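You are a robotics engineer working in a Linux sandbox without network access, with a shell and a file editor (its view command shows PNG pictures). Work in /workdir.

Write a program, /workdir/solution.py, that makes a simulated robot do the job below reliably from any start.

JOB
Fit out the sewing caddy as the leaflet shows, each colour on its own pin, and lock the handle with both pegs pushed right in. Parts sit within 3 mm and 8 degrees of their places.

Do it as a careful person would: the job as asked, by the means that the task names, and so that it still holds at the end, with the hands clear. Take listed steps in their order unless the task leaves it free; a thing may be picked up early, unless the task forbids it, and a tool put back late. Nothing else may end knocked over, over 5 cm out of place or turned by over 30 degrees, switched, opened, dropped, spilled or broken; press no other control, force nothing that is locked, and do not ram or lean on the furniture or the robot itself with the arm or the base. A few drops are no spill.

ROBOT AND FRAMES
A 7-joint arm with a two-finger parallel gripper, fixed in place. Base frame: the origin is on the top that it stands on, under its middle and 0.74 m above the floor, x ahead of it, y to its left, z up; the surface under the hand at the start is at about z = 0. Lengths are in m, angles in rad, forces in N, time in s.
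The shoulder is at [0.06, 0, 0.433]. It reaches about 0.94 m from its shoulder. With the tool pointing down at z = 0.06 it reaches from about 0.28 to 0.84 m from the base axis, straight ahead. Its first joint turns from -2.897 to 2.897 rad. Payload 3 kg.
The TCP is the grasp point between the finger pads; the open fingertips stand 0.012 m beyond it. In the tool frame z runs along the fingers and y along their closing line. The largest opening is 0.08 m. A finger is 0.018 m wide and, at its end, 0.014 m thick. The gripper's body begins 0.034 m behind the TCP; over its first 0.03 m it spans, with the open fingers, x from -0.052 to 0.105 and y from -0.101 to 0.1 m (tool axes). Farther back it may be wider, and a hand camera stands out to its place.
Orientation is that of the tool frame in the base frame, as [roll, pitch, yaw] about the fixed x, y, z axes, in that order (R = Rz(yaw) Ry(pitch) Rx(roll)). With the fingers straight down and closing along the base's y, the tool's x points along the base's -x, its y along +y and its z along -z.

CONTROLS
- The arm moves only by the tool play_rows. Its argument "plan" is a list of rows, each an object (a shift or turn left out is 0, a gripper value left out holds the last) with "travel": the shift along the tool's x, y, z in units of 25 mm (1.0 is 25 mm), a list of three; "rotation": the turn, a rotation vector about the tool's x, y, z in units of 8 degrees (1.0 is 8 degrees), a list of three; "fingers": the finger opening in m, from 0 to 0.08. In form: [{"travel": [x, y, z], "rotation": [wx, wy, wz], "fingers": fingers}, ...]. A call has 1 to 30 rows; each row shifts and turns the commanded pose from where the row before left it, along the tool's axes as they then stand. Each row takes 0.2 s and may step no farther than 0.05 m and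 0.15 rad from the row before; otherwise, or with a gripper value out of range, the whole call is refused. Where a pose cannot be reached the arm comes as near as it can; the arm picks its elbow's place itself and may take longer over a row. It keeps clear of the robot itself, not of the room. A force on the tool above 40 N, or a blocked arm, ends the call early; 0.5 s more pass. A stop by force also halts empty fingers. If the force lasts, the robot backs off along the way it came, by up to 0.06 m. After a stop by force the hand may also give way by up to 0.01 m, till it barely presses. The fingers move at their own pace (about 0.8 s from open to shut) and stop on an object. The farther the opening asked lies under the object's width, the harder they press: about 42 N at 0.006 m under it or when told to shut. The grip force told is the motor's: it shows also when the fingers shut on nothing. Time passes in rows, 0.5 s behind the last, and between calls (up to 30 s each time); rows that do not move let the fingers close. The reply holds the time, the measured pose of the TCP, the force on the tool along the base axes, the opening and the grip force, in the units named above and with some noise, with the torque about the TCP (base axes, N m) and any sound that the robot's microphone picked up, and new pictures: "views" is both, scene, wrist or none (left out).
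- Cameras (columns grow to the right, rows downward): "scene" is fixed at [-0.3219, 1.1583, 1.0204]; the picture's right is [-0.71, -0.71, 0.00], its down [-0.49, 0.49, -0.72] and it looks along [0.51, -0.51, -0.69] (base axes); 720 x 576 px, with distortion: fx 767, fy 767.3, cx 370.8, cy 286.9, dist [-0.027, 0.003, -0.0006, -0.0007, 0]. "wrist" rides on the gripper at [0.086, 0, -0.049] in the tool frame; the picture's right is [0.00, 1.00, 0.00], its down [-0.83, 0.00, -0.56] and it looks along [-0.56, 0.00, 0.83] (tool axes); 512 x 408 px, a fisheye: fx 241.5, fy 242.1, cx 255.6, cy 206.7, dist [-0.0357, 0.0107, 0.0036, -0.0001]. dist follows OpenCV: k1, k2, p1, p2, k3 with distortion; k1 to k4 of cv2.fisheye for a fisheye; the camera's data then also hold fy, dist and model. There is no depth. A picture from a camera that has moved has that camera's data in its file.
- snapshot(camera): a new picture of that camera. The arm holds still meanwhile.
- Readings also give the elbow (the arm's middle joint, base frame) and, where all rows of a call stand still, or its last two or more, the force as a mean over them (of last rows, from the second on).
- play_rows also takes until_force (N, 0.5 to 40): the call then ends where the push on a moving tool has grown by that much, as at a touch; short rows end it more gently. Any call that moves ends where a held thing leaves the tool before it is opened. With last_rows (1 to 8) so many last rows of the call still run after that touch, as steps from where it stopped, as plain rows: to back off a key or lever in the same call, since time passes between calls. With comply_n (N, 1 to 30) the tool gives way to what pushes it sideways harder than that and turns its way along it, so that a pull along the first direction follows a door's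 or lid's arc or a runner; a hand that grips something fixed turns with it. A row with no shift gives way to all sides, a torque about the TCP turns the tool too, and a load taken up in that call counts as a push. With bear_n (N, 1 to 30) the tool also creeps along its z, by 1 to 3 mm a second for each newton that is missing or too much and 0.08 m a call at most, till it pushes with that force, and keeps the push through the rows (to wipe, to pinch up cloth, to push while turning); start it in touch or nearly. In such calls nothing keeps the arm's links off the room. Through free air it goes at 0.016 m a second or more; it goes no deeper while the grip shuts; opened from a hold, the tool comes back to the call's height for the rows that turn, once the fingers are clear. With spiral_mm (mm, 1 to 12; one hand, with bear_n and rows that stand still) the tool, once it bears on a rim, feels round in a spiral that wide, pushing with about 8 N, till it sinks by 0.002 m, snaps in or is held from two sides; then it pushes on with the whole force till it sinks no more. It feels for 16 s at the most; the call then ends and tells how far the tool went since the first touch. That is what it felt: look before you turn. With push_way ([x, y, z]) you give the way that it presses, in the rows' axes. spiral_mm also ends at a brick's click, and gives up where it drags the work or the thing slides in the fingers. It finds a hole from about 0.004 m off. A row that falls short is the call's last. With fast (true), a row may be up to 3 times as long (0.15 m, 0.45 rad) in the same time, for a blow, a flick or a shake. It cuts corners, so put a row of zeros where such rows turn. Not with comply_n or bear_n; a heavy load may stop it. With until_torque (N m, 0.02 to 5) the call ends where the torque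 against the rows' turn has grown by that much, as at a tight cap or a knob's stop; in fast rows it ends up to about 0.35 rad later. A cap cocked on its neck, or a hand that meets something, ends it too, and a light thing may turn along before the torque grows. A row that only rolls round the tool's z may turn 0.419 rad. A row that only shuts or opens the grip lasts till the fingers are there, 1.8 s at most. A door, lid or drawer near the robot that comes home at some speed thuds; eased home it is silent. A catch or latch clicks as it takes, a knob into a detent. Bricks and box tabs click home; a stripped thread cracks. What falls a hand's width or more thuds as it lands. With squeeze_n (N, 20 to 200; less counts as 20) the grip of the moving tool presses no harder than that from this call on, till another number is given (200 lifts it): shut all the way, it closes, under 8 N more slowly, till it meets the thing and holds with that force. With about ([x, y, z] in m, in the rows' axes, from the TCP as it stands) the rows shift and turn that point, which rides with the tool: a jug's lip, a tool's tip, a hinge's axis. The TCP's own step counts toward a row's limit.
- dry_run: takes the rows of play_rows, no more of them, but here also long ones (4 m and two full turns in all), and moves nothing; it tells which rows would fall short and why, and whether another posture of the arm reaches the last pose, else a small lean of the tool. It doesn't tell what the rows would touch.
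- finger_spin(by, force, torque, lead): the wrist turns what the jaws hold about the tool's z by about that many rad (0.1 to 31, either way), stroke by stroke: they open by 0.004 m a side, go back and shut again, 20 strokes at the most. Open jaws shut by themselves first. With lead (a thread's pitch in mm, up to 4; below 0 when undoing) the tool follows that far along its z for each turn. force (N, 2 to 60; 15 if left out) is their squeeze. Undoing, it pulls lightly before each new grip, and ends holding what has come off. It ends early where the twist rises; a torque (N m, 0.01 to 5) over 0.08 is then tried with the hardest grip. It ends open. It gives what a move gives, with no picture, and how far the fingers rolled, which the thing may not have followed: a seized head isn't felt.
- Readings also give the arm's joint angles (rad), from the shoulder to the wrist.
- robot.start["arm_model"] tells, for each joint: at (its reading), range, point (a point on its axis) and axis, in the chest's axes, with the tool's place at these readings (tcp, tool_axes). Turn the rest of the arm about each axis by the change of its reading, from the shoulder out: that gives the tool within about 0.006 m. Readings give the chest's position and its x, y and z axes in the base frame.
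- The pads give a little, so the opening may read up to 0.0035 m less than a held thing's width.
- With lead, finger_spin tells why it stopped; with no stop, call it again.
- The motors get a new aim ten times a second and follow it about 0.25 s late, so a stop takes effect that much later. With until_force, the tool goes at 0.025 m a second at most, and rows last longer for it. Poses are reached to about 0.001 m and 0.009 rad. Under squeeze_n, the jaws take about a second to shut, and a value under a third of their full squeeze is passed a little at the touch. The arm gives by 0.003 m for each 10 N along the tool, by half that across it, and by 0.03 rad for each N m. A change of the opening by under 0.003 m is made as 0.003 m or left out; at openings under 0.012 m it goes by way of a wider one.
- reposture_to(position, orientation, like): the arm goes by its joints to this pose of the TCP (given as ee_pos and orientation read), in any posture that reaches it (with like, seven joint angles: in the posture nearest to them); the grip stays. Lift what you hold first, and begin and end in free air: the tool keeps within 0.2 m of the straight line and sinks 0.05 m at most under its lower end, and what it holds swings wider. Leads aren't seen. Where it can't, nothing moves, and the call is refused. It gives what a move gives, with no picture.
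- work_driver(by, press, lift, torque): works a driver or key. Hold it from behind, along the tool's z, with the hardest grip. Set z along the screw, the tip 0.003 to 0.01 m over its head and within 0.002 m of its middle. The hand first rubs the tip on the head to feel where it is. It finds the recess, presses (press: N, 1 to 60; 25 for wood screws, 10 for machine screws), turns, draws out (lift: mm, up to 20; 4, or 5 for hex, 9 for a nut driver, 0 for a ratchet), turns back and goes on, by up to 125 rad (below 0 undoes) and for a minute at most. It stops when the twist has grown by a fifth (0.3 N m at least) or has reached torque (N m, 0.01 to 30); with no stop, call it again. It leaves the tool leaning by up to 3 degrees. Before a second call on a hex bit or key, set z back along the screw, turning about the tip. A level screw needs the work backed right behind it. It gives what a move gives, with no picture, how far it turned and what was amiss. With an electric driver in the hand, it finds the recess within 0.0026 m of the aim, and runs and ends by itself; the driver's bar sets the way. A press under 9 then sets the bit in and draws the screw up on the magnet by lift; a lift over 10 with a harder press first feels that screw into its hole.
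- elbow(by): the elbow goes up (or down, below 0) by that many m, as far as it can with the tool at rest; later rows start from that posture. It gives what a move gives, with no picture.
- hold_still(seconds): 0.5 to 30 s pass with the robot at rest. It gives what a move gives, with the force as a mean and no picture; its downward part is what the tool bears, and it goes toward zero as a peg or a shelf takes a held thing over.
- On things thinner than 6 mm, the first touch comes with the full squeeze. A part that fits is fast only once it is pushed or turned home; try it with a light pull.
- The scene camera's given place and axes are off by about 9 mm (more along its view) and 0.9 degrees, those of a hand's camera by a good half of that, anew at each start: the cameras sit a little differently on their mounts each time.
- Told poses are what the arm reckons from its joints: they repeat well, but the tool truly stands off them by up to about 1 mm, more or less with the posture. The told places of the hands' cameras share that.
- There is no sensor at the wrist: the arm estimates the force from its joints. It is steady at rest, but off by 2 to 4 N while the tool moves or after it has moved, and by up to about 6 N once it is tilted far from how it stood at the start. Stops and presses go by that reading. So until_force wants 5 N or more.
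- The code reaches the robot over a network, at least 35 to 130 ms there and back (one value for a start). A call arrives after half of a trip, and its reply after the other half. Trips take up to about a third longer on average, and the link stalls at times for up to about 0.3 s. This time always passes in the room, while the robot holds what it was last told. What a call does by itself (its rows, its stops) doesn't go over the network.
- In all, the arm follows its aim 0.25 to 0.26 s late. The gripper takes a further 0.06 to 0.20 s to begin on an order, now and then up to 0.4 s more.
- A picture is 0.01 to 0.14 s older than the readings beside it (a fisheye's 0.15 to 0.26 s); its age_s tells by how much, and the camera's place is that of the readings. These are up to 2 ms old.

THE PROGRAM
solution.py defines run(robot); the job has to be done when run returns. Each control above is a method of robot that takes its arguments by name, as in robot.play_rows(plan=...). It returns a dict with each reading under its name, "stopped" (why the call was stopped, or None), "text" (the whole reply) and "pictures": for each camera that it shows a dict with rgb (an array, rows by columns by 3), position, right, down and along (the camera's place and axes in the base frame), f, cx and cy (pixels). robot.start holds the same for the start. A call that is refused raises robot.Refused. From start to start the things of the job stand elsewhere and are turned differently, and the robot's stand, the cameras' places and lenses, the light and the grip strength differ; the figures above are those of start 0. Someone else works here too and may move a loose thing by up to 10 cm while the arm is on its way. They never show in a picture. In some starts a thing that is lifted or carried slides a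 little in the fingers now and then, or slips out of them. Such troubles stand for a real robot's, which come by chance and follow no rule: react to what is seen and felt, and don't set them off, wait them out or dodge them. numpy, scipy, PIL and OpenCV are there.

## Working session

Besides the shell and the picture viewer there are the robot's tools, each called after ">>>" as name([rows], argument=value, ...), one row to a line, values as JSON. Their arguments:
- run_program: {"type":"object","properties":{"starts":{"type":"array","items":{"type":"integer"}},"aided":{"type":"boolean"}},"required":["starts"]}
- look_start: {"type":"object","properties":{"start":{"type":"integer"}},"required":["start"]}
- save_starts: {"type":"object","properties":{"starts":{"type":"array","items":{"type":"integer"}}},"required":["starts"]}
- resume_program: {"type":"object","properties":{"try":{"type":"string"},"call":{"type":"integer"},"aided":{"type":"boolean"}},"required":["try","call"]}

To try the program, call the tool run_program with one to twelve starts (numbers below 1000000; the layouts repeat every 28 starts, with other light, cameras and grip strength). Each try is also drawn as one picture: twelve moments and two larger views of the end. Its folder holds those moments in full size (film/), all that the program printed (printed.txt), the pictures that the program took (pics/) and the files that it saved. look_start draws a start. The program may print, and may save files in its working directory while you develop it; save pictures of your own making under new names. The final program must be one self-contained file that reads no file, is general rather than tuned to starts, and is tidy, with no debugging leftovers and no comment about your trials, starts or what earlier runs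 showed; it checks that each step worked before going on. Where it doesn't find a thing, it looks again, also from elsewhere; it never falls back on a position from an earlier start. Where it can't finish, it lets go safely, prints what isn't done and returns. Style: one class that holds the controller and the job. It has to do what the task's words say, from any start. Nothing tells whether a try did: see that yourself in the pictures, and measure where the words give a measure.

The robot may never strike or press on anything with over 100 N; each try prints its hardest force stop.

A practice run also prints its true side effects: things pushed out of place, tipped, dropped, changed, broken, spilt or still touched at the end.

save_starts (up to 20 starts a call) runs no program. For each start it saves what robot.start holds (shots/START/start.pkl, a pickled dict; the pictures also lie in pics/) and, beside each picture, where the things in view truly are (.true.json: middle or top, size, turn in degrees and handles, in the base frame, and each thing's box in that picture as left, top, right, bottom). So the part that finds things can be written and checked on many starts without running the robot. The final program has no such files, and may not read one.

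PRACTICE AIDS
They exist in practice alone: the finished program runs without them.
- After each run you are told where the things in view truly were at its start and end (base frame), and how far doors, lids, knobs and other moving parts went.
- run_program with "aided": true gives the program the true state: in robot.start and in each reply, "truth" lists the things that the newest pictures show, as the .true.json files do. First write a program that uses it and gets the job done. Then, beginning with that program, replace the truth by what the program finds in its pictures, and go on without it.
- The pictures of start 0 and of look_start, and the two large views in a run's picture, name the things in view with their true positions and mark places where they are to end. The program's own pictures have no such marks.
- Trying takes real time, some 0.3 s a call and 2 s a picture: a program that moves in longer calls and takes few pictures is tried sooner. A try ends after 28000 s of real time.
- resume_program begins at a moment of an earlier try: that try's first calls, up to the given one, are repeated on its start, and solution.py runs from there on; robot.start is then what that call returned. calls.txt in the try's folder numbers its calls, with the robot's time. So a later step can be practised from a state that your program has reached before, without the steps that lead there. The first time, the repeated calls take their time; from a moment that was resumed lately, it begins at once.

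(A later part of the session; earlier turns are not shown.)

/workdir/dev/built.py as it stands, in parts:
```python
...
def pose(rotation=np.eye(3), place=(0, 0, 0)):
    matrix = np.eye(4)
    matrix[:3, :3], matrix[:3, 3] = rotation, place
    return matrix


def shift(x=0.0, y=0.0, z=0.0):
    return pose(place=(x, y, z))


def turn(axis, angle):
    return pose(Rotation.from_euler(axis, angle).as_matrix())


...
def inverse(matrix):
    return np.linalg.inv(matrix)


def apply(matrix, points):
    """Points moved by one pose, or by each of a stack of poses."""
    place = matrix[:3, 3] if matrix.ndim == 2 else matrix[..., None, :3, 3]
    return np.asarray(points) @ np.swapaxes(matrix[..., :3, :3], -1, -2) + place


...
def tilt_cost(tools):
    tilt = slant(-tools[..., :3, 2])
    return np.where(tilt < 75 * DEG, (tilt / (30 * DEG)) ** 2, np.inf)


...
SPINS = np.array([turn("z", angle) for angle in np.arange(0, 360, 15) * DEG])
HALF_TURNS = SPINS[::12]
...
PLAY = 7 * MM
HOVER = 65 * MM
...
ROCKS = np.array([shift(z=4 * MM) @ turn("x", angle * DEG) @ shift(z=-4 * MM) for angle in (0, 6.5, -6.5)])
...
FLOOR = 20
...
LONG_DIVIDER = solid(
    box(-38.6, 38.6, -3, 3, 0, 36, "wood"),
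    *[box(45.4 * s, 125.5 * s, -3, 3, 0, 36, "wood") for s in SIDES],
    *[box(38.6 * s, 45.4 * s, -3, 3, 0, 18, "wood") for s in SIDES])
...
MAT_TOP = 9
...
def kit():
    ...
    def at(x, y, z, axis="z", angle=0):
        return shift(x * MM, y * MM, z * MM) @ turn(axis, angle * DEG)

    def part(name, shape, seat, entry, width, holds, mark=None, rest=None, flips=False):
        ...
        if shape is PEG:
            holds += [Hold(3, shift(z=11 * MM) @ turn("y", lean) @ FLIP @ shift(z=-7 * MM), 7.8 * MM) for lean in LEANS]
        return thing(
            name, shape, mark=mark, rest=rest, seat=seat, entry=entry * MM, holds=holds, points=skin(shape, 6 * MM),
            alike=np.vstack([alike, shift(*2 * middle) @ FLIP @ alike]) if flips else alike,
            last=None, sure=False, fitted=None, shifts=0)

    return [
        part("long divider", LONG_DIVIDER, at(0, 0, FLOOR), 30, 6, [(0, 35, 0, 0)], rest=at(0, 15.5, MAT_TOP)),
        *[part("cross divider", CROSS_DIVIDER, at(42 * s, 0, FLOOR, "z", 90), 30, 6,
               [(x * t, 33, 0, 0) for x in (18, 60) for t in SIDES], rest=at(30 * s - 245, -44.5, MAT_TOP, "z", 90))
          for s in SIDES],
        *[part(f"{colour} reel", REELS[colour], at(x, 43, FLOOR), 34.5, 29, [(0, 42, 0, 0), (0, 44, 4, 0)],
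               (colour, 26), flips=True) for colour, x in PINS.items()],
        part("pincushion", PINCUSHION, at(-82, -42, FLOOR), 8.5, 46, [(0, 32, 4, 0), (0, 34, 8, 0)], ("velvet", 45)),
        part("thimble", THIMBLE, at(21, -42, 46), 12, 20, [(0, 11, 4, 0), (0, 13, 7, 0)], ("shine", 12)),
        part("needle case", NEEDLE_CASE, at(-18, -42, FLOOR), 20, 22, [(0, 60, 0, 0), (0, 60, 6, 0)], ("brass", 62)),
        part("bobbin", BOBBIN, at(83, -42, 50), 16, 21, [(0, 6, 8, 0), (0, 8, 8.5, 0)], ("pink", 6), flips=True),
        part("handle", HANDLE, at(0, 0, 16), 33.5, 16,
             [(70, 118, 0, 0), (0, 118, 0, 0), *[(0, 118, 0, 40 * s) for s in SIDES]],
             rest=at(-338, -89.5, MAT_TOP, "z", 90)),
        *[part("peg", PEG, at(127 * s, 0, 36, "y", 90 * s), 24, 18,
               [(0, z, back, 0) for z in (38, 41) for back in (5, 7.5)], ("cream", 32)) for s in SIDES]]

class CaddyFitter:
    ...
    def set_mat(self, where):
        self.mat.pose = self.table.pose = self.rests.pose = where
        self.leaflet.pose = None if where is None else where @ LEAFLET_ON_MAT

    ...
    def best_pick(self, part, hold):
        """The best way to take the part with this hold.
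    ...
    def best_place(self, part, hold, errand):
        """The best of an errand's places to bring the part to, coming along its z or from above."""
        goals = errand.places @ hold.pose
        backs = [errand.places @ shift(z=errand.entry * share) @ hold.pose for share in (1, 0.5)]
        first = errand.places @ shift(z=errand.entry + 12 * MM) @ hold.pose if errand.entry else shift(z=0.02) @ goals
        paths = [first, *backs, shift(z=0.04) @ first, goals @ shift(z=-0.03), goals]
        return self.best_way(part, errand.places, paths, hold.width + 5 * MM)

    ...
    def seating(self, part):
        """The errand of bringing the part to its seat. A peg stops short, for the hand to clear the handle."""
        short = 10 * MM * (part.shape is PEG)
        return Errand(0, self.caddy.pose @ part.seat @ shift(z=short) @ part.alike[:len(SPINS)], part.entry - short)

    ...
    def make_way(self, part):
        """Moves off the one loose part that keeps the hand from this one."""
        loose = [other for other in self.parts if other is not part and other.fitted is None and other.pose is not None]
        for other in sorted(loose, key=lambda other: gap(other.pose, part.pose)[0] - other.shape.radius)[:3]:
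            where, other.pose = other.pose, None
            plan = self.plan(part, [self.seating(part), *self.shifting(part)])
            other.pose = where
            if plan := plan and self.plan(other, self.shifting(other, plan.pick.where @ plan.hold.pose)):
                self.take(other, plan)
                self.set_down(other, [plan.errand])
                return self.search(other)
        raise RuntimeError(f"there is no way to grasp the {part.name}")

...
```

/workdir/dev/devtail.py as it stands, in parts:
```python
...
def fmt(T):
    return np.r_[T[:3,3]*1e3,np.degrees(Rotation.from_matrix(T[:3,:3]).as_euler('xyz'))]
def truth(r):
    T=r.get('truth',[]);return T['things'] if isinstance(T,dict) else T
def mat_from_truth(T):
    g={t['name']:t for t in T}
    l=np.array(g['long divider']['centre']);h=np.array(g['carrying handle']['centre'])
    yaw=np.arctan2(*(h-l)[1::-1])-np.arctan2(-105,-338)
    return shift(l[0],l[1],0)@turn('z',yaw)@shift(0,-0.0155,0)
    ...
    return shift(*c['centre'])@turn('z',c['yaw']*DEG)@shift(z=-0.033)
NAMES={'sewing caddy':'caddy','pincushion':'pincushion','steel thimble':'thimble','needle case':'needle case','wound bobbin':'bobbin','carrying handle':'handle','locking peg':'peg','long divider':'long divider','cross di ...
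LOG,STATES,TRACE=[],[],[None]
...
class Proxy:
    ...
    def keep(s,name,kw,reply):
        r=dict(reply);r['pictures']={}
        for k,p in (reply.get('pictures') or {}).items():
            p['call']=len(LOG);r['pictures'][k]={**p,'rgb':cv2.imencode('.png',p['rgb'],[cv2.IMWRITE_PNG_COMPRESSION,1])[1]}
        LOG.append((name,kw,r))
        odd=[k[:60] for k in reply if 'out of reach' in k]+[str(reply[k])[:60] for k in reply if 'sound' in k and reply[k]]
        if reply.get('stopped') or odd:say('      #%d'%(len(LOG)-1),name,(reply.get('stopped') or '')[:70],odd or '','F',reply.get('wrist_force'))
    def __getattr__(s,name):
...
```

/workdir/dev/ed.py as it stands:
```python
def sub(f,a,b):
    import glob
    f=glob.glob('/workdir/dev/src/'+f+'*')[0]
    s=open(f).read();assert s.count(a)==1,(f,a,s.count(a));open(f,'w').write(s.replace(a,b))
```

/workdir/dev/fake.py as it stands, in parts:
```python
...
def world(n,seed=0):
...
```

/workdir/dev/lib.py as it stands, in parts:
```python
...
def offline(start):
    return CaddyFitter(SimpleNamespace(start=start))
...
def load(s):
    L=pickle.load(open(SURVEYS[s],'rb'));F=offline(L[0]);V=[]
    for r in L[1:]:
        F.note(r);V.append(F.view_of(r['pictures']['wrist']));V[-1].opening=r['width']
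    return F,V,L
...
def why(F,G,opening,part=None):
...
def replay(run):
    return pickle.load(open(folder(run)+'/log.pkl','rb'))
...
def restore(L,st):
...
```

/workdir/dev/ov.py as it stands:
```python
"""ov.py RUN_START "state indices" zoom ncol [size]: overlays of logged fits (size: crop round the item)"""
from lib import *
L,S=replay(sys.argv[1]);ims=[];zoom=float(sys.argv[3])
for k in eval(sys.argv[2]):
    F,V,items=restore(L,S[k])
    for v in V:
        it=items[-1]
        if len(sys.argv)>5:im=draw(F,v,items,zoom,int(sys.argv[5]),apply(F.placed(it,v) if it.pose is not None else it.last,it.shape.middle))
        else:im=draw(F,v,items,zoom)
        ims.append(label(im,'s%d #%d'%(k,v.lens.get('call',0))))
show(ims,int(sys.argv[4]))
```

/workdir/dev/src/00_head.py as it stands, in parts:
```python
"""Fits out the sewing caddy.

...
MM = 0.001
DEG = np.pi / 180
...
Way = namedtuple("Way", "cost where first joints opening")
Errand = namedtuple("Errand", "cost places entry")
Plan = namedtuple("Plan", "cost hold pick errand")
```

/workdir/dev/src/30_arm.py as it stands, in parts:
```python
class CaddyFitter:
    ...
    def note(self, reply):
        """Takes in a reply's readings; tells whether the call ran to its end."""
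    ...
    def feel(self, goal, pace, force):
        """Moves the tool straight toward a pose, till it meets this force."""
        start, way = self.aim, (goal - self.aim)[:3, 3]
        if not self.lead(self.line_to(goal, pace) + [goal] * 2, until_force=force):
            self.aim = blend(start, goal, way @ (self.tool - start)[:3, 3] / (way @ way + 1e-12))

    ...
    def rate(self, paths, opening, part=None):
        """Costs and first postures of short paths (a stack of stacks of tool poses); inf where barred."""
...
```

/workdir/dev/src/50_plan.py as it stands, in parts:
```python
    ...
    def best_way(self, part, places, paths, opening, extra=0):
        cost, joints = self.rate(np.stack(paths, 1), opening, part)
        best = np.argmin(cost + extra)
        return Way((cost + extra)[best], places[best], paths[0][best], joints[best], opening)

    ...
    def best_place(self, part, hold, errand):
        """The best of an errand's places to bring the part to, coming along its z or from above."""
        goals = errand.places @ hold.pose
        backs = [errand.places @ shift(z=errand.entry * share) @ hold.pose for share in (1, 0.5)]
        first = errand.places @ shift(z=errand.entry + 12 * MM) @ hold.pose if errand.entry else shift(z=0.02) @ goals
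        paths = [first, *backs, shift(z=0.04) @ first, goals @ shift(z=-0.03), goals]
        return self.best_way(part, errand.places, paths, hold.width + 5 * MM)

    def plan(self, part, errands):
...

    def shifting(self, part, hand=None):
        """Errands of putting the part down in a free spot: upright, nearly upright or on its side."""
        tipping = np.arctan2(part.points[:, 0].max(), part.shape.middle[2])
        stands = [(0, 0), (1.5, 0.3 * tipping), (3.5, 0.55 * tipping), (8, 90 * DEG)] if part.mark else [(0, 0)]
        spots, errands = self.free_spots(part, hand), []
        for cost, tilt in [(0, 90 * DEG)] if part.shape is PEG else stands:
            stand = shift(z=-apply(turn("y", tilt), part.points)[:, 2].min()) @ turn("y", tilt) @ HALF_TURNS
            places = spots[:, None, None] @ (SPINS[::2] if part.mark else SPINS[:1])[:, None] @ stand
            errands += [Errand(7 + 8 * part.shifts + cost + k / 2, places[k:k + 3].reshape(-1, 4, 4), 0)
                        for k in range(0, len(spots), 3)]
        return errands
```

```bash
cd /workdir/dev; cut -c1-170 ../runs/026_start2/trace.txt | grep -v "track caddy" | head -120; cat /tmp/fake0.txt | tail -n +14 | cut -c1-420
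```

```text
== peg #1 t849 s0
  plan peg cpu 20 cost 15.5 hold [  7.   0.  37.  -0.  80. 180.] pick cost 6.7 tilt 8 errand 7.0
  take peg #1 t849 s1
    track peg  0.50 err[-418.8    5.8    0.4] tilt 92/1 s2
    width 16.2 force 37.1
  set_down peg #10 t892 s3
    track peg held 0.59 err[-534.7 -248.1   28. ] tilt 90/1 s4
      #16 play_rows stopped in row 10: the force on the tool changed by as much as was ask  F [1.9, 0.3, 1.2]
    release #16 t907 off [108.2 150.5  29.9] F [1.9, 0.3, 1.2]
  search peg #18 t911 s5
    found s6 cpu 3
      peg 0.54 err[-533.1 -246.4    9. ] tilt 92/1
  plan peg cpu 6 cost 3.4 hold [  8.   0.  38. 180.  90.   0.] pick cost 0.4 tilt 2 errand 0.0
  take peg #32 t939 s7
    track peg  0.59 err[-533.5 -246.1    9. ] tilt 92/1 s8
    width 16.2 force 36.5
  insert peg #40 t968 s9
      REFUSED reposture_to it found no way there; nothing moved
  recover #42 t971
  set_down peg #42 t971 s10
    track peg held 0.54 err[-499.5 -268.6   27.9] tilt 91/1 s11
    release #47 t985 off [128.  116.6 150.1] F [2.7, -1.0, 1.4]
  search peg #51 t993 s12
    found s13 cpu 3
      peg 0.55 err[-499.6 -269.     9.2] tilt 92/1
  plan peg cpu 6 cost 3.2 hold [  7.   0.  39. 180.  80.   0.] pick cost 1.7 tilt 12 errand 0.0
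  take peg #64 t1018 s14
    track peg  0.59 err[-499.4 -269.1    9.2] tilt 92/1 s15
    width 16.2 force 37.3
  insert peg #72 t1042 s16
    track peg held 0.51 err[-419.8 -143.9   35.2] tilt 91/1 s18
    track peg held 0.49 err[-412.7 -144.6   34.9] tilt 91/1 s20
      #80 play_rows stopped in row 5: the force on the tool changed by as much as was aske  F [0.1, -0.5, -1.0]
    track peg held 0.51 err[-411.8 -144.8   34.8] tilt 91/1 s22
      #84 play_rows stopped in row 6: the force on the tool changed by as much as was aske  F [1.4, 0.6, -1.0]
    track peg held 0.51 err[-412.5 -144.6   35.6] tilt 90/1 s24
      #88 play_rows stopped in row 6: the force on the tool changed by as much as was aske  F [0.8, -0.4, -0.6]
    track peg held 0.52 err[-413.1 -145.4   36.7] tilt 90/1 s26
      #92 play_rows stopped in row 7: the force on the tool changed by as much as was aske  F [1.2, 0.3, -1.1]
    track peg held 0.48 err[-413.4 -144.1   34.4] tilt 90/1 s28
      #96 play_rows stopped in row 7: the force on the tool changed by as much as was aske  F [4.4, 0.4, -2.0]
    track peg held 0.52 err[-413.1 -143.5   36. ] tilt 90/1 s30
      #100 play_rows stopped in row 8: the force on the tool changed by as much as was aske  F [4.7, 1.7, -0.6]
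    track peg held 0.51 err[-414.2 -146.    35. ] tilt 90/1 s32
      #104 play_rows stopped in row 5: the force on the tool changed by as much as was aske  F [-0.1, -0.1, -0.9]
    track peg held 0.52 err[-413.1 -145.9   37.9] tilt 90/1 s34
      #108 play_rows stopped in row 9: the force on the tool changed by as much as was aske  F [3.5, 0.2, -0.9]
  recover #109 t1104
  set_down peg #109 t1104 s35
    track peg held 0.53 err[-517.3 -217.9   28.4] tilt 91/1 s36
      #115 play_rows stopped in row 11: the force on the tool changed by as much as was ask  F [1.5, 0.4, 0.2]
    release #115 t1120 off [ 79.4 132.3 179.8] F [1.5, 0.4, 0.2]
  search peg #119 t1128 s37
    found s38 cpu 3
      peg 0.55 err[-517.9 -218.4    9.1] tilt 92/1
  plan peg cpu 8 cost 4.5 hold [  8.   0.  38. 180.  90.   0.] pick cost 1.1 tilt 2 errand 0.0
  take peg #134 t1156 s39
    track peg  0.55 err[-517.5 -218.3    9. ] tilt 92/1 s40
    width 16.6 force 37.5
  insert peg #142 t1185 s41
    track peg held 0.50 err[-421.7 -144.6   35.6] tilt 91/1 s43
    track peg held 0.45 err[-413.  -144.7   35.2] tilt 90/1 s45
      #150 play_rows stopped in row 7: the force on the tool changed by as much as was aske  F [2.4, -0.2, -1.0]
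    track peg held 0.44 err[-412.4 -144.6   36. ] tilt 91/1 s47
      #154 play_rows stopped in row 7: the force on the tool changed by as much as was aske  F [0.8, 0.1, -1.6]
    track peg held 0.45 err[-412.5 -144.9   35.8] tilt 90/1 s49
      #158 play_rows stopped in row 9: the force on the tool changed by as much as was aske  F [2.9, 0.8, -1.2]
    track peg held 0.49 err[-413.7 -145.9   37.2] tilt 90/1 s51
      #162 play_rows stopped in row 7: the force on the tool changed by as much as was aske  F [3.1, 0.0, -1.0]
    track peg held 0.42 err[-412.8 -144.8   35.4] tilt 91/1 s53
      #166 play_rows stopped in row 7: the force on the tool changed by as much as was aske  F [0.7, -0.4, -0.9]
    track peg held 0.35 err[-412.  -143.9   36.7] tilt 90/1 s55
      #170 play_rows stopped in row 7: the force on the tool changed by as much as was aske  F [1.8, -0.2, -0.6]
    track peg held 0.43 err[-412.7 -146.1   35.2] tilt 91/1 s57
      #174 play_rows stopped in row 7: the force on the tool changed by as much as was aske  F [4.6, 0.0, -4.3]
    track peg held 0.48 err[-413.3 -145.8   38.3] tilt 89/1 s59
      #178 play_rows stopped in row 7: the force on the tool changed by as much as was aske  F [0.8, -0.1, -0.8]
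  recover #179 t1250
  set_down peg #179 t1250 s60
    track peg held 0.54 err[-499.6 -248.3   28.3] tilt 90/1 s61
      #185 play_rows stopped in row 10: the force on the tool changed by as much as was ask  F [2.7, -0.2, -0.4]
    release #185 t1268 off [107.2 115.4 150.3] F [2.7, -0.2, -0.4]
  search peg #189 t1276 s62
    found s63 cpu 2
      peg 0.57 err[-498.6 -248.2    9.1] tilt 92/1
  plan peg cpu 9 cost 5.0 hold [  7.   0.  39. 180.  80.   0.] pick cost 2.4 tilt 12 errand 0.0
  take peg #202 t1301 s64
    track peg  0.55 err[-498.5 -247.8    9. ] tilt 92/1 s65
    width 16.2 force 37.5
  insert peg #210 t1330 s66
    track peg held 0.48 err[-420.5 -144.4   36.1] tilt 91/1 s68
    track peg held 0.50 err[-413.  -143.9   35.6] tilt 91/1 s70
      #218 play_rows stopped in row 9: the force on the tool changed by as much as was aske  F [5.9, 1.7, -0.3]
    track peg held 0.50 err[-414.5 -144.3   35.1] tilt 91/1 s72
      #222 play_rows stopped in row 10: the force on the tool changed by as much as was ask  F [6.2, 0.0, -1.5]
    release #224 t1362 off [ 0.5 10.1  0.2] F [-5.9, 1.4, -0.3]
    seat 0.49 [0.3 9.7 0.9] err[-393.9 -144.4   35.8] tilt 91/1 s74
  press peg #227 t1368 s75
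    seat 0.29 [ 0.1 -0.1  0.7] err[-383.8 -144.2   35.9] tilt 91/1 s77
  -> True cpu 81
== peg #237 t1390 s78
  search peg #237 t1390 s79
    found s80 cpu 2
      peg 0.51 err[0.3 0.  0.3] tilt 92/1
  plan peg cpu 5 cost 2.9 hold [  7.   0.  39. 180.  80.   0.] pick cost 1.5 tilt 12 errand 0.0
  take peg #251 t1414 s81
    track peg  0.47 err[0.4 0.4 0.3] tilt 92/1 s82
    width 16.2 force 37.2
  insert peg #259 t1439 s83
    track peg held 0.54 err[ 0.6 -0.4 -0.4] tilt 91/29 s85
    track peg held 0.53 err[ 0.8  0.  -0.7] tilt 91/29 s87
    release #267 t1454 off [ 0.2 10.1  0.2] F [7.7, -0.4, -4.0]
    seat 0.49 [0.  9.4 1.1] err[ 0.1  0.4 -0.4] tilt 90/29 s89
  press peg #270 t1460 s90
    seat 0.33 [0.1 2.  0.5] err[ 3.7 -0.6  0.4] tilt 90/29 s92
  press peg #280 t1481 s93
    seat 0.34 [0.1 1.9 0.6] err[ 2.9 -0.3  0.3] tilt 91/29 s95
  press peg #290 t1500 s96
    seat 0.29 [ 0.1 -0.   0.4] err[ 3.  -0.4  0.3] tilt 90/29 s98
  -> True cpu 19
13 fitted 16 calls 457 looks 98 t 810 cpu 73 | handle 1+1.8(t40)+1.8+e7; DOWN [-60  35] t0 |  | 
14 fitted 15 calls 476 looks 103 t 832 cpu 91 | handle 0+0.7(t10)+0.1+e7; DOWN [-60  35] t0; green reel 0+3.6(t40)+1.9+e8; DOWN [-323  -87] t9 |  | peg: there is no way to grasp the peg
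15 fitted 12 calls 332 looks 72 t 587 cpu 101 | handle 0+1.1(t10)+0.1+e7; DOWN [-20  35] t0 |  | bobbin: there is no way to grasp the bobbin
16 fitted 16 calls 496 looks 108 t 876 cpu 92 | handle 1+2.0(t40)+1.8+e7; DOWN [-60  35] t0; green reel 0+3.3(t40)+1.9+e8; DOWN [-283 -163] t9 |  | 
17 fitted 16 calls 467 looks 102 t 826 cpu 81 | handle 0+1.0(t10)+0.1+e7; DOWN [-20  35] t0 | {'bobbin insert:tips/caddy': -0.5} | 
18 fitted 16 calls 452 looks 98 t 805 cpu 78 | handle 0+1.0(t10)+0.1+e7; DOWN [ 0 35] t0 |  | 
19 fitted 0 calls 35 looks 10 t 53 cpu 18 |  |  | long divider: there is no way to grasp the long divider
20 fitted 10 calls 279 looks 60 t 499 cpu 66 | handle 0+0.6(t20)+0.5+e7; DOWN [ 0 35] t0 |  | thimble: there is no way to grasp the thimble
21 fitted 16 calls 454 looks 98 t 806 cpu 79 | handle 1+1.8(t40)+1.8+e7; DOWN [ 0 35] t0 |  | 
22 fitted 16 calls 455 looks 98 t 810 cpu 102 | handle 0+0.6(t20)+0.4+e7; DOWN [ 0 15] t0 |  | 
23 fitted 10 calls 533 looks 110 t 927 cpu 103 | handle 0+1.0(t10)+0.1+e7; DOWN [-20  35] t0; thimble 0+7.0(t48)+2.1+e15; DOWN [-310  -59] t90; thimble 0+2.1(t20)+2.1+e23; DOWN [-310  -59] t90; thimble 0+2.1(t20)+2.1+e31; DOWN [-310  -59] t90; thimble 0+2.1(t20)+2.1+e39; DOWN [-310  -59] t90; thimble 0+2.1(t20)+2.1+e47; DOWN [-310  -59] t90; thimble 0+2.1(t20)+2.1+e55; DOWN [-310  -59] t90; thimble 0+2.1(t20)+2.1+e63
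24 fitted 16 calls 497 looks 108 t 875 cpu 86 | handle 1+2.0(t40)+1.8+e7; DOWN [-60  35] t0; blue reel 0+1.5(t10)+5.8+e8; DOWN [-160 -101] t9 |  | 
25 fitted 0 calls 35 looks 10 t 53 cpu 16 |  |  | long divider: there is no way to grasp the long divider
26 fitted 16 calls 501 looks 108 t 884 cpu 136 | handle 0+0.6(t20)+0.4+e7; DOWN [ 0 15] t0; thimble 0+2.6(t22)+2.8+e10; DOWN [256 -45] t22; needle case 0+1.8(t20)+6.2+e0 |  | 
27 fitted 16 calls 469 looks 102 t 834 cpu 93 | handle 0+1.0(t10)+0.1+e7; DOWN [ 0 35] t0; needle case 0+4.6(t40)+2.9+e0 |  | 
```

View /workdir/runs/026_start2/film.png

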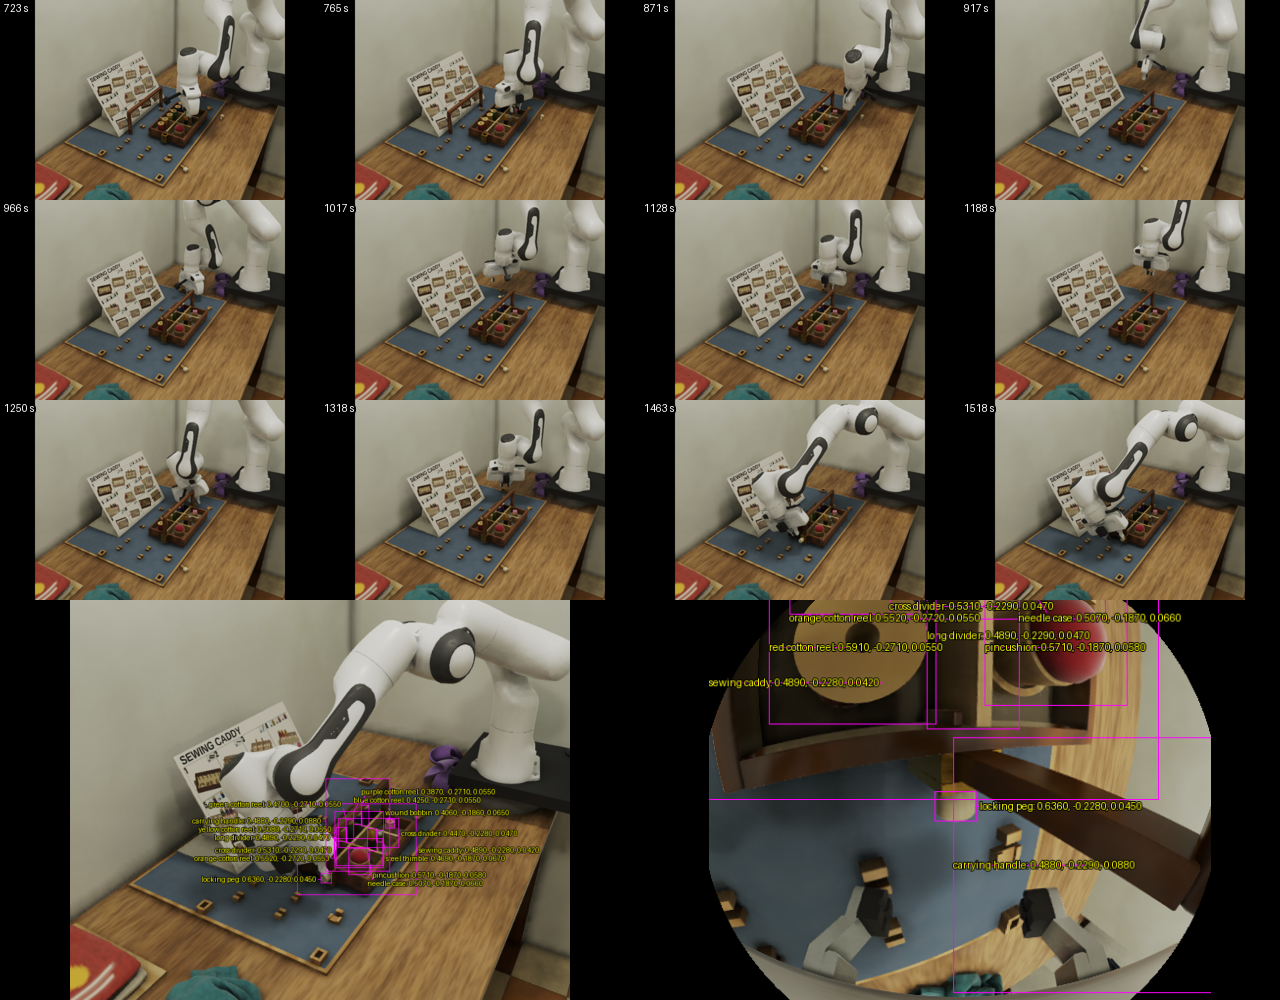

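```bash
cd /workdir/dev; grep "track caddy" ../runs/026_start2/trace.txt | tail -12| cut -c1-100; cat > t54.py <<'E'
from lib import *
L,S=replay('026_2')
for k in (20,22,24,26,28,30,32,34,45,47,49,51,53,55,57,59,70,72,87):
    F,V,items=restore(L,S[k]);p=items[0];c=S[k]['call'];seat=F.caddy.pose@p.seat
    out=[]
    for n in (c+1,c+2):
        F.note(L[n][2]);W=inverse(seat)@F.tool@p.pose
        tip=apply(inverse(F.caddy.pose)@F.tool@p.pose,(0,0,0))*1e3
        out.append((tip.round(1),L[n][2]['wrist_force']))
    print(k,out[0][0],out[1][0],out[1][1],(L[c+2][2]['stopped'] or '')[:18],L[c+2][2]['width'])
for n in range(255,len(L)):
    r=L[n][2]
    if r.get('pictures'):
        T={t['name']:t for t in truth(r)}
        if 'locking peg' in T and 'sewing caddy' in T:print(n,np.array(T['sewing caddy']['centre'])*1e3,(np.array(T['locking peg']['centre'])-T['sewing caddy']['centre'])*1e3,(np.array(T['carrying handle']['centre'])-T['sewing caddy']['centre'])*1e3)
    elif 'until_force' in L[n][1]:print('   ',n,L[n][1]['until_force'],r['wrist_force'],r['stopped'],r['ee_pos'])
E
python t54.py
```

```text
    track caddy  0.42 err[-0.1 -1.1  0.6] tilt 0/0 dyaw 0.2 s58
    track caddy  0.48 err[-0.3 -1.3  0.4] tilt 0/0 dyaw -0.0 s67
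    track caddy  0.46 err[-0.5 -1.1  0.4] tilt 0/0 dyaw 0.0 s69
    track caddy  0.48 err[-0.3 -1.1  0.4] tilt 0/0 dyaw 0.0 s71
    track caddy  0.53 err[-0.3 -0.9  0.4] tilt 0/0 dyaw 0.1 s73
    track caddy  0.28 err[-2.9 -1.5  0.3] tilt 0/0 dyaw -0.1 s76
    track caddy  0.28 err[ 0.9 -0.5  0.4] tilt 0/0 dyaw 0.0 s84
    track caddy  0.31 err[ 0.9 -0.6  0.3] tilt 0/0 dyaw 0.0 s86
    track caddy  0.32 err[ 0.7 -0.5  0.3] tilt 0/0 dyaw -0.1 s88
    track caddy  0.34 err[ 1.7 -1.   0.2] tilt 1/0 dyaw 0.1 s91
    track caddy  0.33 err[ 2.  -2.   0.2] tilt 0/0 dyaw 0.6 s94
    track caddy  0.27 err[ 3.  -2.1  0.2] tilt 0/0 dyaw 0.7 s97
20 [153.6  -0.   36.5] [150.6  -0.1  36. ] [0.1, -0.5, -1.0] stopped in row 5:  0.0162
22 [153.5  -0.4  36. ] [149.3  -0.5  35.8] [1.4, 0.6, -1.0] stopped in row 6:  0.0162
24 [153.9   0.5  37.2] [149.5   0.   36.8] [0.8, -0.4, -0.6] stopped in row 6:  0.0162
26 [154.6  -0.7  35.1] [149.1  -0.6  35.1] [1.2, 0.3, -1.1] stopped in row 7:  0.0162
28 [154.6  -1.   36.9] [148.4  -0.9  36.4] [4.4, 0.4, -2.0] stopped in row 7:  0.0162
30 [154.2   0.8  35.7] [146.9  -0.1  35.7] [4.7, 1.7, -0.6] stopped in row 8:  0.0162
32 [154.9   1.4  38.1] [151.1   1.   38.7] [-0.1, -0.1, -0.9] stopped in row 5:  0.0162
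34 [153.8  -1.1  34.5] [145.4  -1.   34.8] [3.5, 0.2, -0.9] stopped in row 9:  0.0162
45 [153.8  -0.5  36.1] [148.1  -0.6  36. ] [2.4, -0.2, -1.0] stopped in row 7:  0.0166
47 [154.1  -0.   36.4] [147.8  -0.1  36.2] [0.8, 0.1, -1.6] stopped in row 7:  0.0166
49 [154.3   1.   37.4] [146.2  -0.   36.8] [2.9, 0.8, -1.2] stopped in row 9:  0.0166
51 [155.1  -0.1  35.5] [148.1  -0.6  35.4] [3.1, 0.0, -1.0] stopped in row 7:  0.0166
53 [154.5  -1.1  36.5] [148.   -1.3  36.5] [0.7, -0.4, -0.9] stopped in row 7:  0.0166
55 [153.9   1.   35.9] [148.4   0.8  35.6] [1.8, -0.2, -0.6] stopped in row 7:  0.0166
57 [153.7   0.8  38.6] [147.1  -0.1  37.8] [4.6, 0.0, -4.3] stopped in row 7:  0.0166
59 [154.9  -1.8  34.5] [149.8  -2.1  33.6] [0.8, -0.1, -0.8] stopped in row 7:  0.0166
70 [154.2  -0.1  35.9] [145.2  -0.4  36.2] [5.9, 1.7, -0.3] stopped in row 9:  0.0162
72 [155.1  -0.   36.6] [144.9  -0.3  35.9] [6.2, 0.0, -1.5] stopped in row 10: 0.0162
87 [-154.2    0.4   35.6] [-137.1   -0.2   35.9] [7.7, -0.4, -4.0]  0.0162
255 [ 493. -228.   42.] [234. 143. -33.] [ 1. -1. 46.]
    257 8 [2.5, -0.8, -0.1] None [0.7357, -0.067, 0.0162]
263 [ 493. -228.   42.] [180.  -2.   4.] [ 1. -1. 46.]
265 [ 493. -228.   42.] [176.   0.   4.] [ 1. -1. 46.]
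    267 8 [7.7, -0.4, -4.0] None [0.6691, -0.2326, 0.0532]
270 [ 493. -228.   42.] [157.  -1.   4.] [ 0. -1. 46.]
    276 20 [15.8, -0.6, -0.4] None [0.6689, -0.2326, 0.0558]
280 [ 491. -228.   42.] [147.   0.   3.] [ 0. -1. 46.]
    286 20 [14.9, -0.3, 0.0] None [0.6679, -0.2329, 0.0556]
290 [ 490. -228.   42.] [148.   0.   3.] [ 0. -1. 46.]
    296 20 [13.9, -1.7, -0.4] None [0.6665, -0.2319, 0.0553]
300 [ 489. -228.   42.] [147.   0.   3.] [-1. -1. 46.]
```

```bash
cd /workdir/dev; python ov.py 026_2 "[22,47,74,77,92,98]" 4 3 420
```

```text
(no output)
```

View /workdir/pics/a.png

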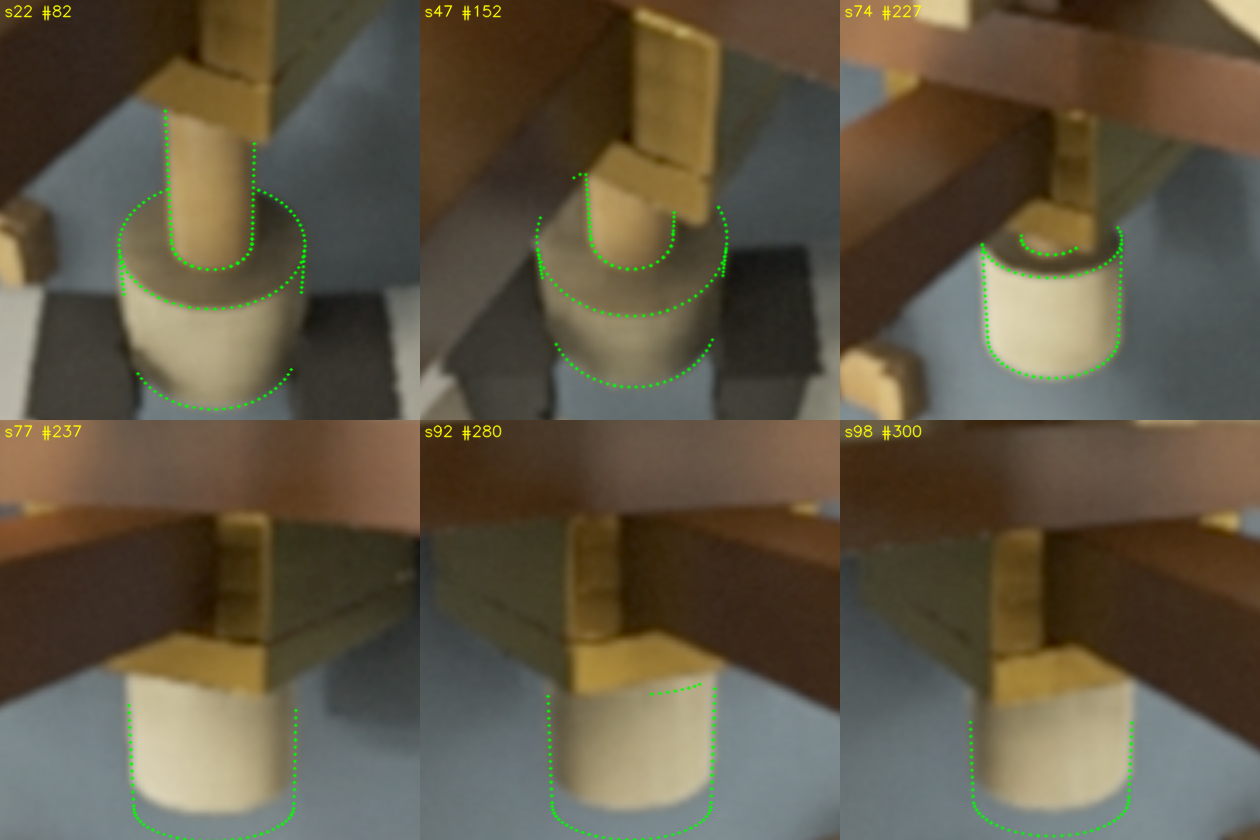

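```bash
cd /workdir/dev; cat > t55.py <<'E'
from fake import *
import warnings;warnings.simplefilter('ignore')
for n in (12,19,25,24,11):
    st,M,C,W=world(n);F=offline(st);F.set_mat(M);F.caddy.pose=C
    for k,p in enumerate(F.parts):p.pose=W[k]
    p=F.parts[0];print(n,'caddy',fmt(inverse(M)@C).round(),'div',fmt(inverse(M)@p.pose).round(1))
    for h in p.holds:
        if abs(fmt(h.pose)[4])<11 and abs(fmt(h.pose)[3])>90:
            a=F.best_pick(p,h);b=F.best_place(p,h,F.seating(p));print('  ',fmt(h.pose).round(),'%.1f %.1f'%(a.cost,b.cost))
            if abs(fmt(h.pose)[4])<1:
              for r in ROCKS:
                for al in p.alike:print('      ',why(F,p.pose@r@al@h.pose,h.width+PLAY,p))
E
OMP_NUM_THREADS=1 python t55.py
```

```text
12 caddy [ -55. -167.    9.    0.    0.  -76.] div [ 0.  15.5  9.   0.   0.   0. ]
   [  0.   0.  35. 180. -10.   0.] inf 0.1
   [  0.   0.  35. 180.   0.   0.] inf 0.0
       m0.83 q4 1.80 palm/leaflet -1@[-20 -94 -45]; tips/caddy 1@[ -6  32 -16]
       m0.28 q4 1.77 palm/leaflet -1@[-20  94 -45]; tips/caddy 1@[  2 -32 -16]
       m0.84 q4 1.86 palm/leaflet 4@[-20 -94 -34]; palm/caddy 8@[ 10  94 -34]; tips/caddy -3@[ -2  32 -16]
       m0.33 q4 1.83 palm/leaflet 4@[-20  94 -34]; palm/caddy 8@[-10 -94 -34]; tips/caddy -3@[  2 -32 -16]
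       m0.81 q4 1.74 palm/leaflet -1@[-20 -80 -45]
       m0.23 q4 1.70 palm/leaflet -1@[-20  80 -45]
   [  0.   0.  35. 180.  10.   0.] inf 0.1
19 caddy [ -12. -118.    9.    0.    0.  172.] div [ 0.  15.5  9.   0.   0.   0. ]
   [  0.   0.  35. 180. -10.   0.] inf 0.1
   [  0.   0.  35. 180.   0.   0.] inf 0.0
       m0.83 q4 1.81 palm/leaflet -1@[-20 -94 -45]
       m0.28 q4 1.77 palm/leaflet -1@[-20  94 -45]
       m0.84 q4 1.86 palm/leaflet 4@[-20 -94 -34]; palm/caddy 1@[-20  84 -34]
       m0.33 q4 1.83 palm/leaflet 4@[-20  94 -34]; palm/caddy 1@[ 20 -84 -34]
       m0.81 q4 1.74 palm/leaflet -1@[-20 -80 -45]
       m0.23 q4 1.70 palm/leaflet -1@[-20  80 -45]
   [  0.   0.  35. 180.  10.   0.] inf 0.1
25 caddy [ -23. -160.    9.    0.    0.   96.] div [ 0.  15.5  9.   0.   0.   0. ]
   [  0.   0.  35. 180. -10.   0.] inf 0.1
   [  0.   0.  35. 180.   0.   0.] inf 0.0
       m0.90 q4 1.97 palm/leaflet -1@[-20 -94 -45]; palm/caddy 4@[ 10  94 -34]
       m0.28 q4 1.92 palm/leaflet -1@[-20  94 -45]; palm/caddy 4@[-10 -94 -34]
       m0.81 q4 2.02 palm/leaflet 4@[-20 -94 -34]; palm/caddy -1@[ 10  84 -34]; tips/caddy -1@[ 10  32 -16]
       m0.33 q4 1.98 palm/leaflet 4@[-20  94 -34]; palm/caddy -1@[-10 -84 -34]; tips/caddy -1@[-10 -32 -16]
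       m0.88 q4 1.90 palm/leaflet -1@[-20 -80 -45]
       m0.23 q4 1.85 palm/leaflet -1@[-20  80 -45]
   [  0.   0.  35. 180.  10.   0.] inf 0.1
24 caddy [  62. -172.    5.    0.    0.   82.] div [ 0.  15.5  9.   0.   0.   0. ]
   [  0.   0.  35. 180. -10.   0.] inf 0.1
   [  0.   0.  35. 180.   0.   0.] 3.7 0.0
       m0.83 q4 1.81 palm/leaflet -1@[-20 -94 -45]
       m0.28 q4 1.77 palm/leaflet -1@[-20  94 -45]
       m0.84 q4 1.86 palm/leaflet 4@[-20 -94 -34]
       m0.32 q4 1.83 palm/leaflet 4@[-20  94 -34]
       m0.81 q4 1.74 palm/leaflet -1@[-20 -80 -45]
       m0.23 q4 1.70 palm/leaflet -1@[-20  80 -45]
   [  0.   0.  35. 180.  10.   0.] inf 0.1
11 caddy [  12. -142.    9.    0.    0.  180.] div [ 0.  15.5  9.   0.   0.   0. ]
   [  0.   0.  35. 180. -10.   0.] inf 0.1
   [  0.   0.  35. 180.   0.   0.] 3.1 0.0
       m0.83 q4 1.80 palm/leaflet -1@[-20 -94 -45]
       m0.28 q4 1.77 palm/leaflet -1@[-20  94 -45]
       m0.84 q4 1.86 palm/leaflet 4@[-20 -94 -34]
       m0.32 q4 1.83 palm/leaflet 4@[-20  94 -34]
       m0.81 q4 1.74 palm/leaflet -1@[-20 -80 -45]
       m0.23 q4 1.70 palm/leaflet -1@[-20  80 -45]
   [  0.   0.  35. 180.  10.   0.] inf 0.1
```

```bash
cd /workdir/dev
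python - <<'E'
from ed import sub
sub('00_head','"cost places entry"','"cost places entry extra", defaults=[0, 0]')
sub('20_','''        part("long divider", LONG_DIVIDER, at(0, 0, FLOOR), 30, 6, [(0, 35, 0, 0)], rest=at(0, 15.5, MAT_TOP)),''',
'''        part("long divider", LONG_DIVIDER, at(0, 0, FLOOR), 30, 6,
             [(x, 35, back, 0) for back in (0, 3) for x in (0, 22, -22, 62, -62, 95, -95)], rest=at(0, 15.5, MAT_TOP)),''')
sub('20_','[(0, 11, 4, 0), (0, 13, 7, 0)], ("shine", 12))','[(0, 11, 4, 0), (0, 12, 7, 0), (0, 11, 9, 0)], ("shine", 12))')
sub('50_','''        return self.best_way(part, errand.places, paths, hold.width + 5 * MM)
''','''        return self.best_way(part, errand.places, paths, hold.width + 5 * MM, errand.extra)
''')
sub('50_','''    def shifting(self, part, hand=None):''','''    def regrasp_costs(self, part, places):
        """How hard it is, from each of these places on the mat, to take the part with a hold that suits its seat."""
        seats, costs = self.seating(part).places, []
        tilts = np.array([tilt_cost(places[0] @ part.alike @ hold.pose) + tilt_cost(seats @ hold.pose).min()
                          for hold in part.holds])
        for k, variant in np.argwhere(tilts < tilts.min() + 0.01):
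            if part.holds[k].cost < 3:
                goals = places @ part.alike[variant] @ part.holds[k].pose
                paths = np.stack([goals @ shift(z=-HOVER), goals], 1)
                costs.append(self.rate(paths, part.holds[k].width + PLAY, part)[0])
        return np.min(costs, 0)

    def shifting(self, part, hand=None):''')
sub('50_','''            stand = shift(z=-apply(turn("y", tilt), part.points)[:, 2].min()) @ turn("y", tilt) @ HALF_TURNS
            places = spots[:, None, None] @ (SPINS[::2] if part.mark else SPINS[:1])[:, None] @ stand
            errands += [Errand(7 + 8 * part.shifts + cost + k / 2, places[k:k + 3].reshape(-1, 4, 4), 0)
                        for k in range(0, len(spots), 3)]
''','''            stand = shift(z=-apply(turn("y", tilt), part.points)[:, 2].min()) @ turn("y", tilt)
            for k in range(0, len(spots), 3):
                places = (spots[k:k + 3, None] @ (SPINS[::2] if part.mark else SPINS[:1]) @ stand).reshape(-1, 4, 4)
                extra = self.regrasp_costs(part, places).repeat(2) if tilt > 1 else 0
                errands.append(Errand(cost + k / 2 + 8 * part.shifts + 7,
                                      (places[:, None] @ HALF_TURNS).reshape(-1, 4, 4), 0, extra))
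''')
sub('50_','''        stands = [(0, 0), (1.5, 0.3 * tipping), (3.5, 0.55 * tipping), (8, 90 * DEG)] if part.mark else [(0, 0)]''',
'''        stands = [(0, 0), (1.5, 0.3 * tipping), (3.5, 0.55 * tipping), (5, 90 * DEG)] if part.mark else [(0, 0)]''')
sub('70_','''            plan = self.plan(part, [self.seating(part), *self.shifting(part)])
            if not plan:
                return self.make_way(part)''','''            plan = self.best_plan(part)
            if not plan:
                return self.make_way(part)''')
sub('70_','''            plan = self.plan(part, [self.seating(part), *self.shifting(part)])
            other.pose''','''            plan = self.best_plan(part)
            other.pose''')
open('src/50_plan.py','a').write('''    def best_plan(self, part):
        """Straight to the seat if that is easy; else a stop on the mat, for a better hold, is weighed too."""
        plan = self.plan(part, [self.seating(part)])
        if part.shifts < 4 and (not plan or plan.cost > 7):
            plan = self.plan(part, [self.seating(part), *self.shifting(part)])
        return plan

''')
E
(OMP_NUM_THREADS=1 python fake.py "[12,19,25,5,11]" 0 2>&1 | cut -c1-600 > /tmp/f1.txt & OMP_NUM_THREADS=1 python fake.py "[23,3,7,14,9]" 0 2>&1 | cut -c1-600 > /tmp/f2.txt; wait); cat /tmp/f1.txt /tmp/f2.txt
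```

```text
Still running in the background as job /tmp/bash_jobs.1000/2ef5185ed537 (pid 6849).
```

```bash
ps aux | grep fake | head; uptime; cat /tmp/f1.txt /tmp/f2.txt
```

```text
agent     7085  0.0  0.0   4320  2684 ?        S    02:31   0:00 grep fake
 02:31:44 up  8:04,  0 users,  load average: 2.00, 1.98, 1.61
```

```bash
sleep 120; cat /tmp/f1.txt /tmp/f2.txt; which py-spy; ps aux | grep fake.py | wc -l
```

```text
12 fitted 10 calls 277 looks 60 t 492 cpu 257 | handle 1+2.0(t40)+1.8+e7; DOWN [ 0 35] t0 |  | thimble: there is no way to grasp the thimble
19 fitted 10 calls 285 looks 61 t 506 cpu 119 | handle 1+2.0(t40)+1.8+e7; DOWN [-60  35] t0; thimble 1+2.2(t28)+9.0+e12 |  | thimble: there is no clear way for the arm / t, errands) /   File "/workdir/dev/built.py", line 1222, in carry /     self.travel(way.first, way.joints) /     ~~~~~~~~~~~^^^^^^^^^^^^^^^^^^^^^^^ /   File "/workdir/dev/fake.py", line 82, in travel /     def travel(F,*a):F.goal=a;CaddyFitter.travel(F,*a) /                               ~~~~~~~~~~~~~~~~~~^^^^^^ /   File "/workdir/dev/built.py", line 654, in travel /     require(route, "there is no clear way for the arm") /   
25 fitted 16 calls 465 looks 102 t 824 cpu 116 | handle 0+1.1(t10)+0.1+e7; DOWN [-20  35] t0; needle case 0+4.0(t30)+4.0+e0 |  | 
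5 fitted 16 calls 520 looks 110 t 918 cpu 203 | handle 0+1.0(t10)+0.1+e7; DOWN [-20  35] t0; thimble 1+8.2(t2)+5.7+e12; DOWN [-300 -157] t90; thimble 1+2.3(t30)+3.5+e16; DOWN [-321 -163] t12 |  | 
11 fitted 15 calls 460 looks 99 t 807 cpu 278 | handle 1+2.0(t40)+1.8+e7; DOWN [-60  35] t0; thimble 1+3.7(t42)+0.9+e12; DOWN [238 -49] t22 |  | peg: there is no way to grasp the peg
23 fitted 16 calls 592 looks 126 t 1037 cpu 303 | handle 0+1.0(t10)+0.1+e7; DOWN [-20  35] t0; needle case 0+0.1(t0)+0.0+e7; DOWN [260 -25] t0; thimble 1+3.7(t48)+14.2+e16; DOWN [-294 -215] t90; thimble 1+0.9(t20)+2.9+e18; DOWN [-302  -61] t22; DOWN [300 -45] t90 |  | peg: there is no clear way for the arm
3 fitted 15 calls 425 looks 93 t 752 cpu 206 | handle 1+2.0(t40)+1.8+e7; DOWN [-60  35] t0 | {'orange reel take:load/peg': -1.5} | peg: there is no way to grasp the peg
7 fitted 10 calls 298 looks 64 t 528 cpu 131 | tour 9; DOWN [-20  35] t0; thimble 1+1.6(t22)+3.0+e10 |  | thimble: there is no clear way for the arm / t, errands) /   File "/workdir/dev/built.py", line 1222, in carry /     self.travel(way.first, way.joints) /     ~~~~~~~~~~~^^^^^^^^^^^^^^^^^^^^^^^ /   File "/workdir/dev/fake.py", line 82, in travel /     def travel(F,*a):F.goal=a;CaddyFitter.travel(F,*a) /                               ~~~~~~~~~~~~~~~~~~^^^^^^ /   File "/workdir/dev/built.py", line 654, in travel /     require(route, "there is no clear way for the arm") /     ~~~~~~~^^^^^^^^^^
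14 fitted 15 calls 476 looks 103 t 832 cpu 242 | handle 0+0.7(t10)+0.1+e7; DOWN [-60  35] t0; green reel 0+3.6(t40)+1.9+e8; DOWN [-323  -87] t9 |  | peg: there is no way to grasp the peg
9 fitted 16 calls 516 looks 110 t 915 cpu 181 | handle 1+1.9(t40)+1.8+e7; DOWN [-60  35] t0; DOWN [290 -48] t90; peg 0+1.9(t32)+3.2+e7; DOWN [283 -55] t90 |  | peg: there is no clear way for the arm
1which: no py-spy in (/usr/local/sbin:/usr/local/bin:/usr/sbin:/usr/bin:/sbin:/bin)
```

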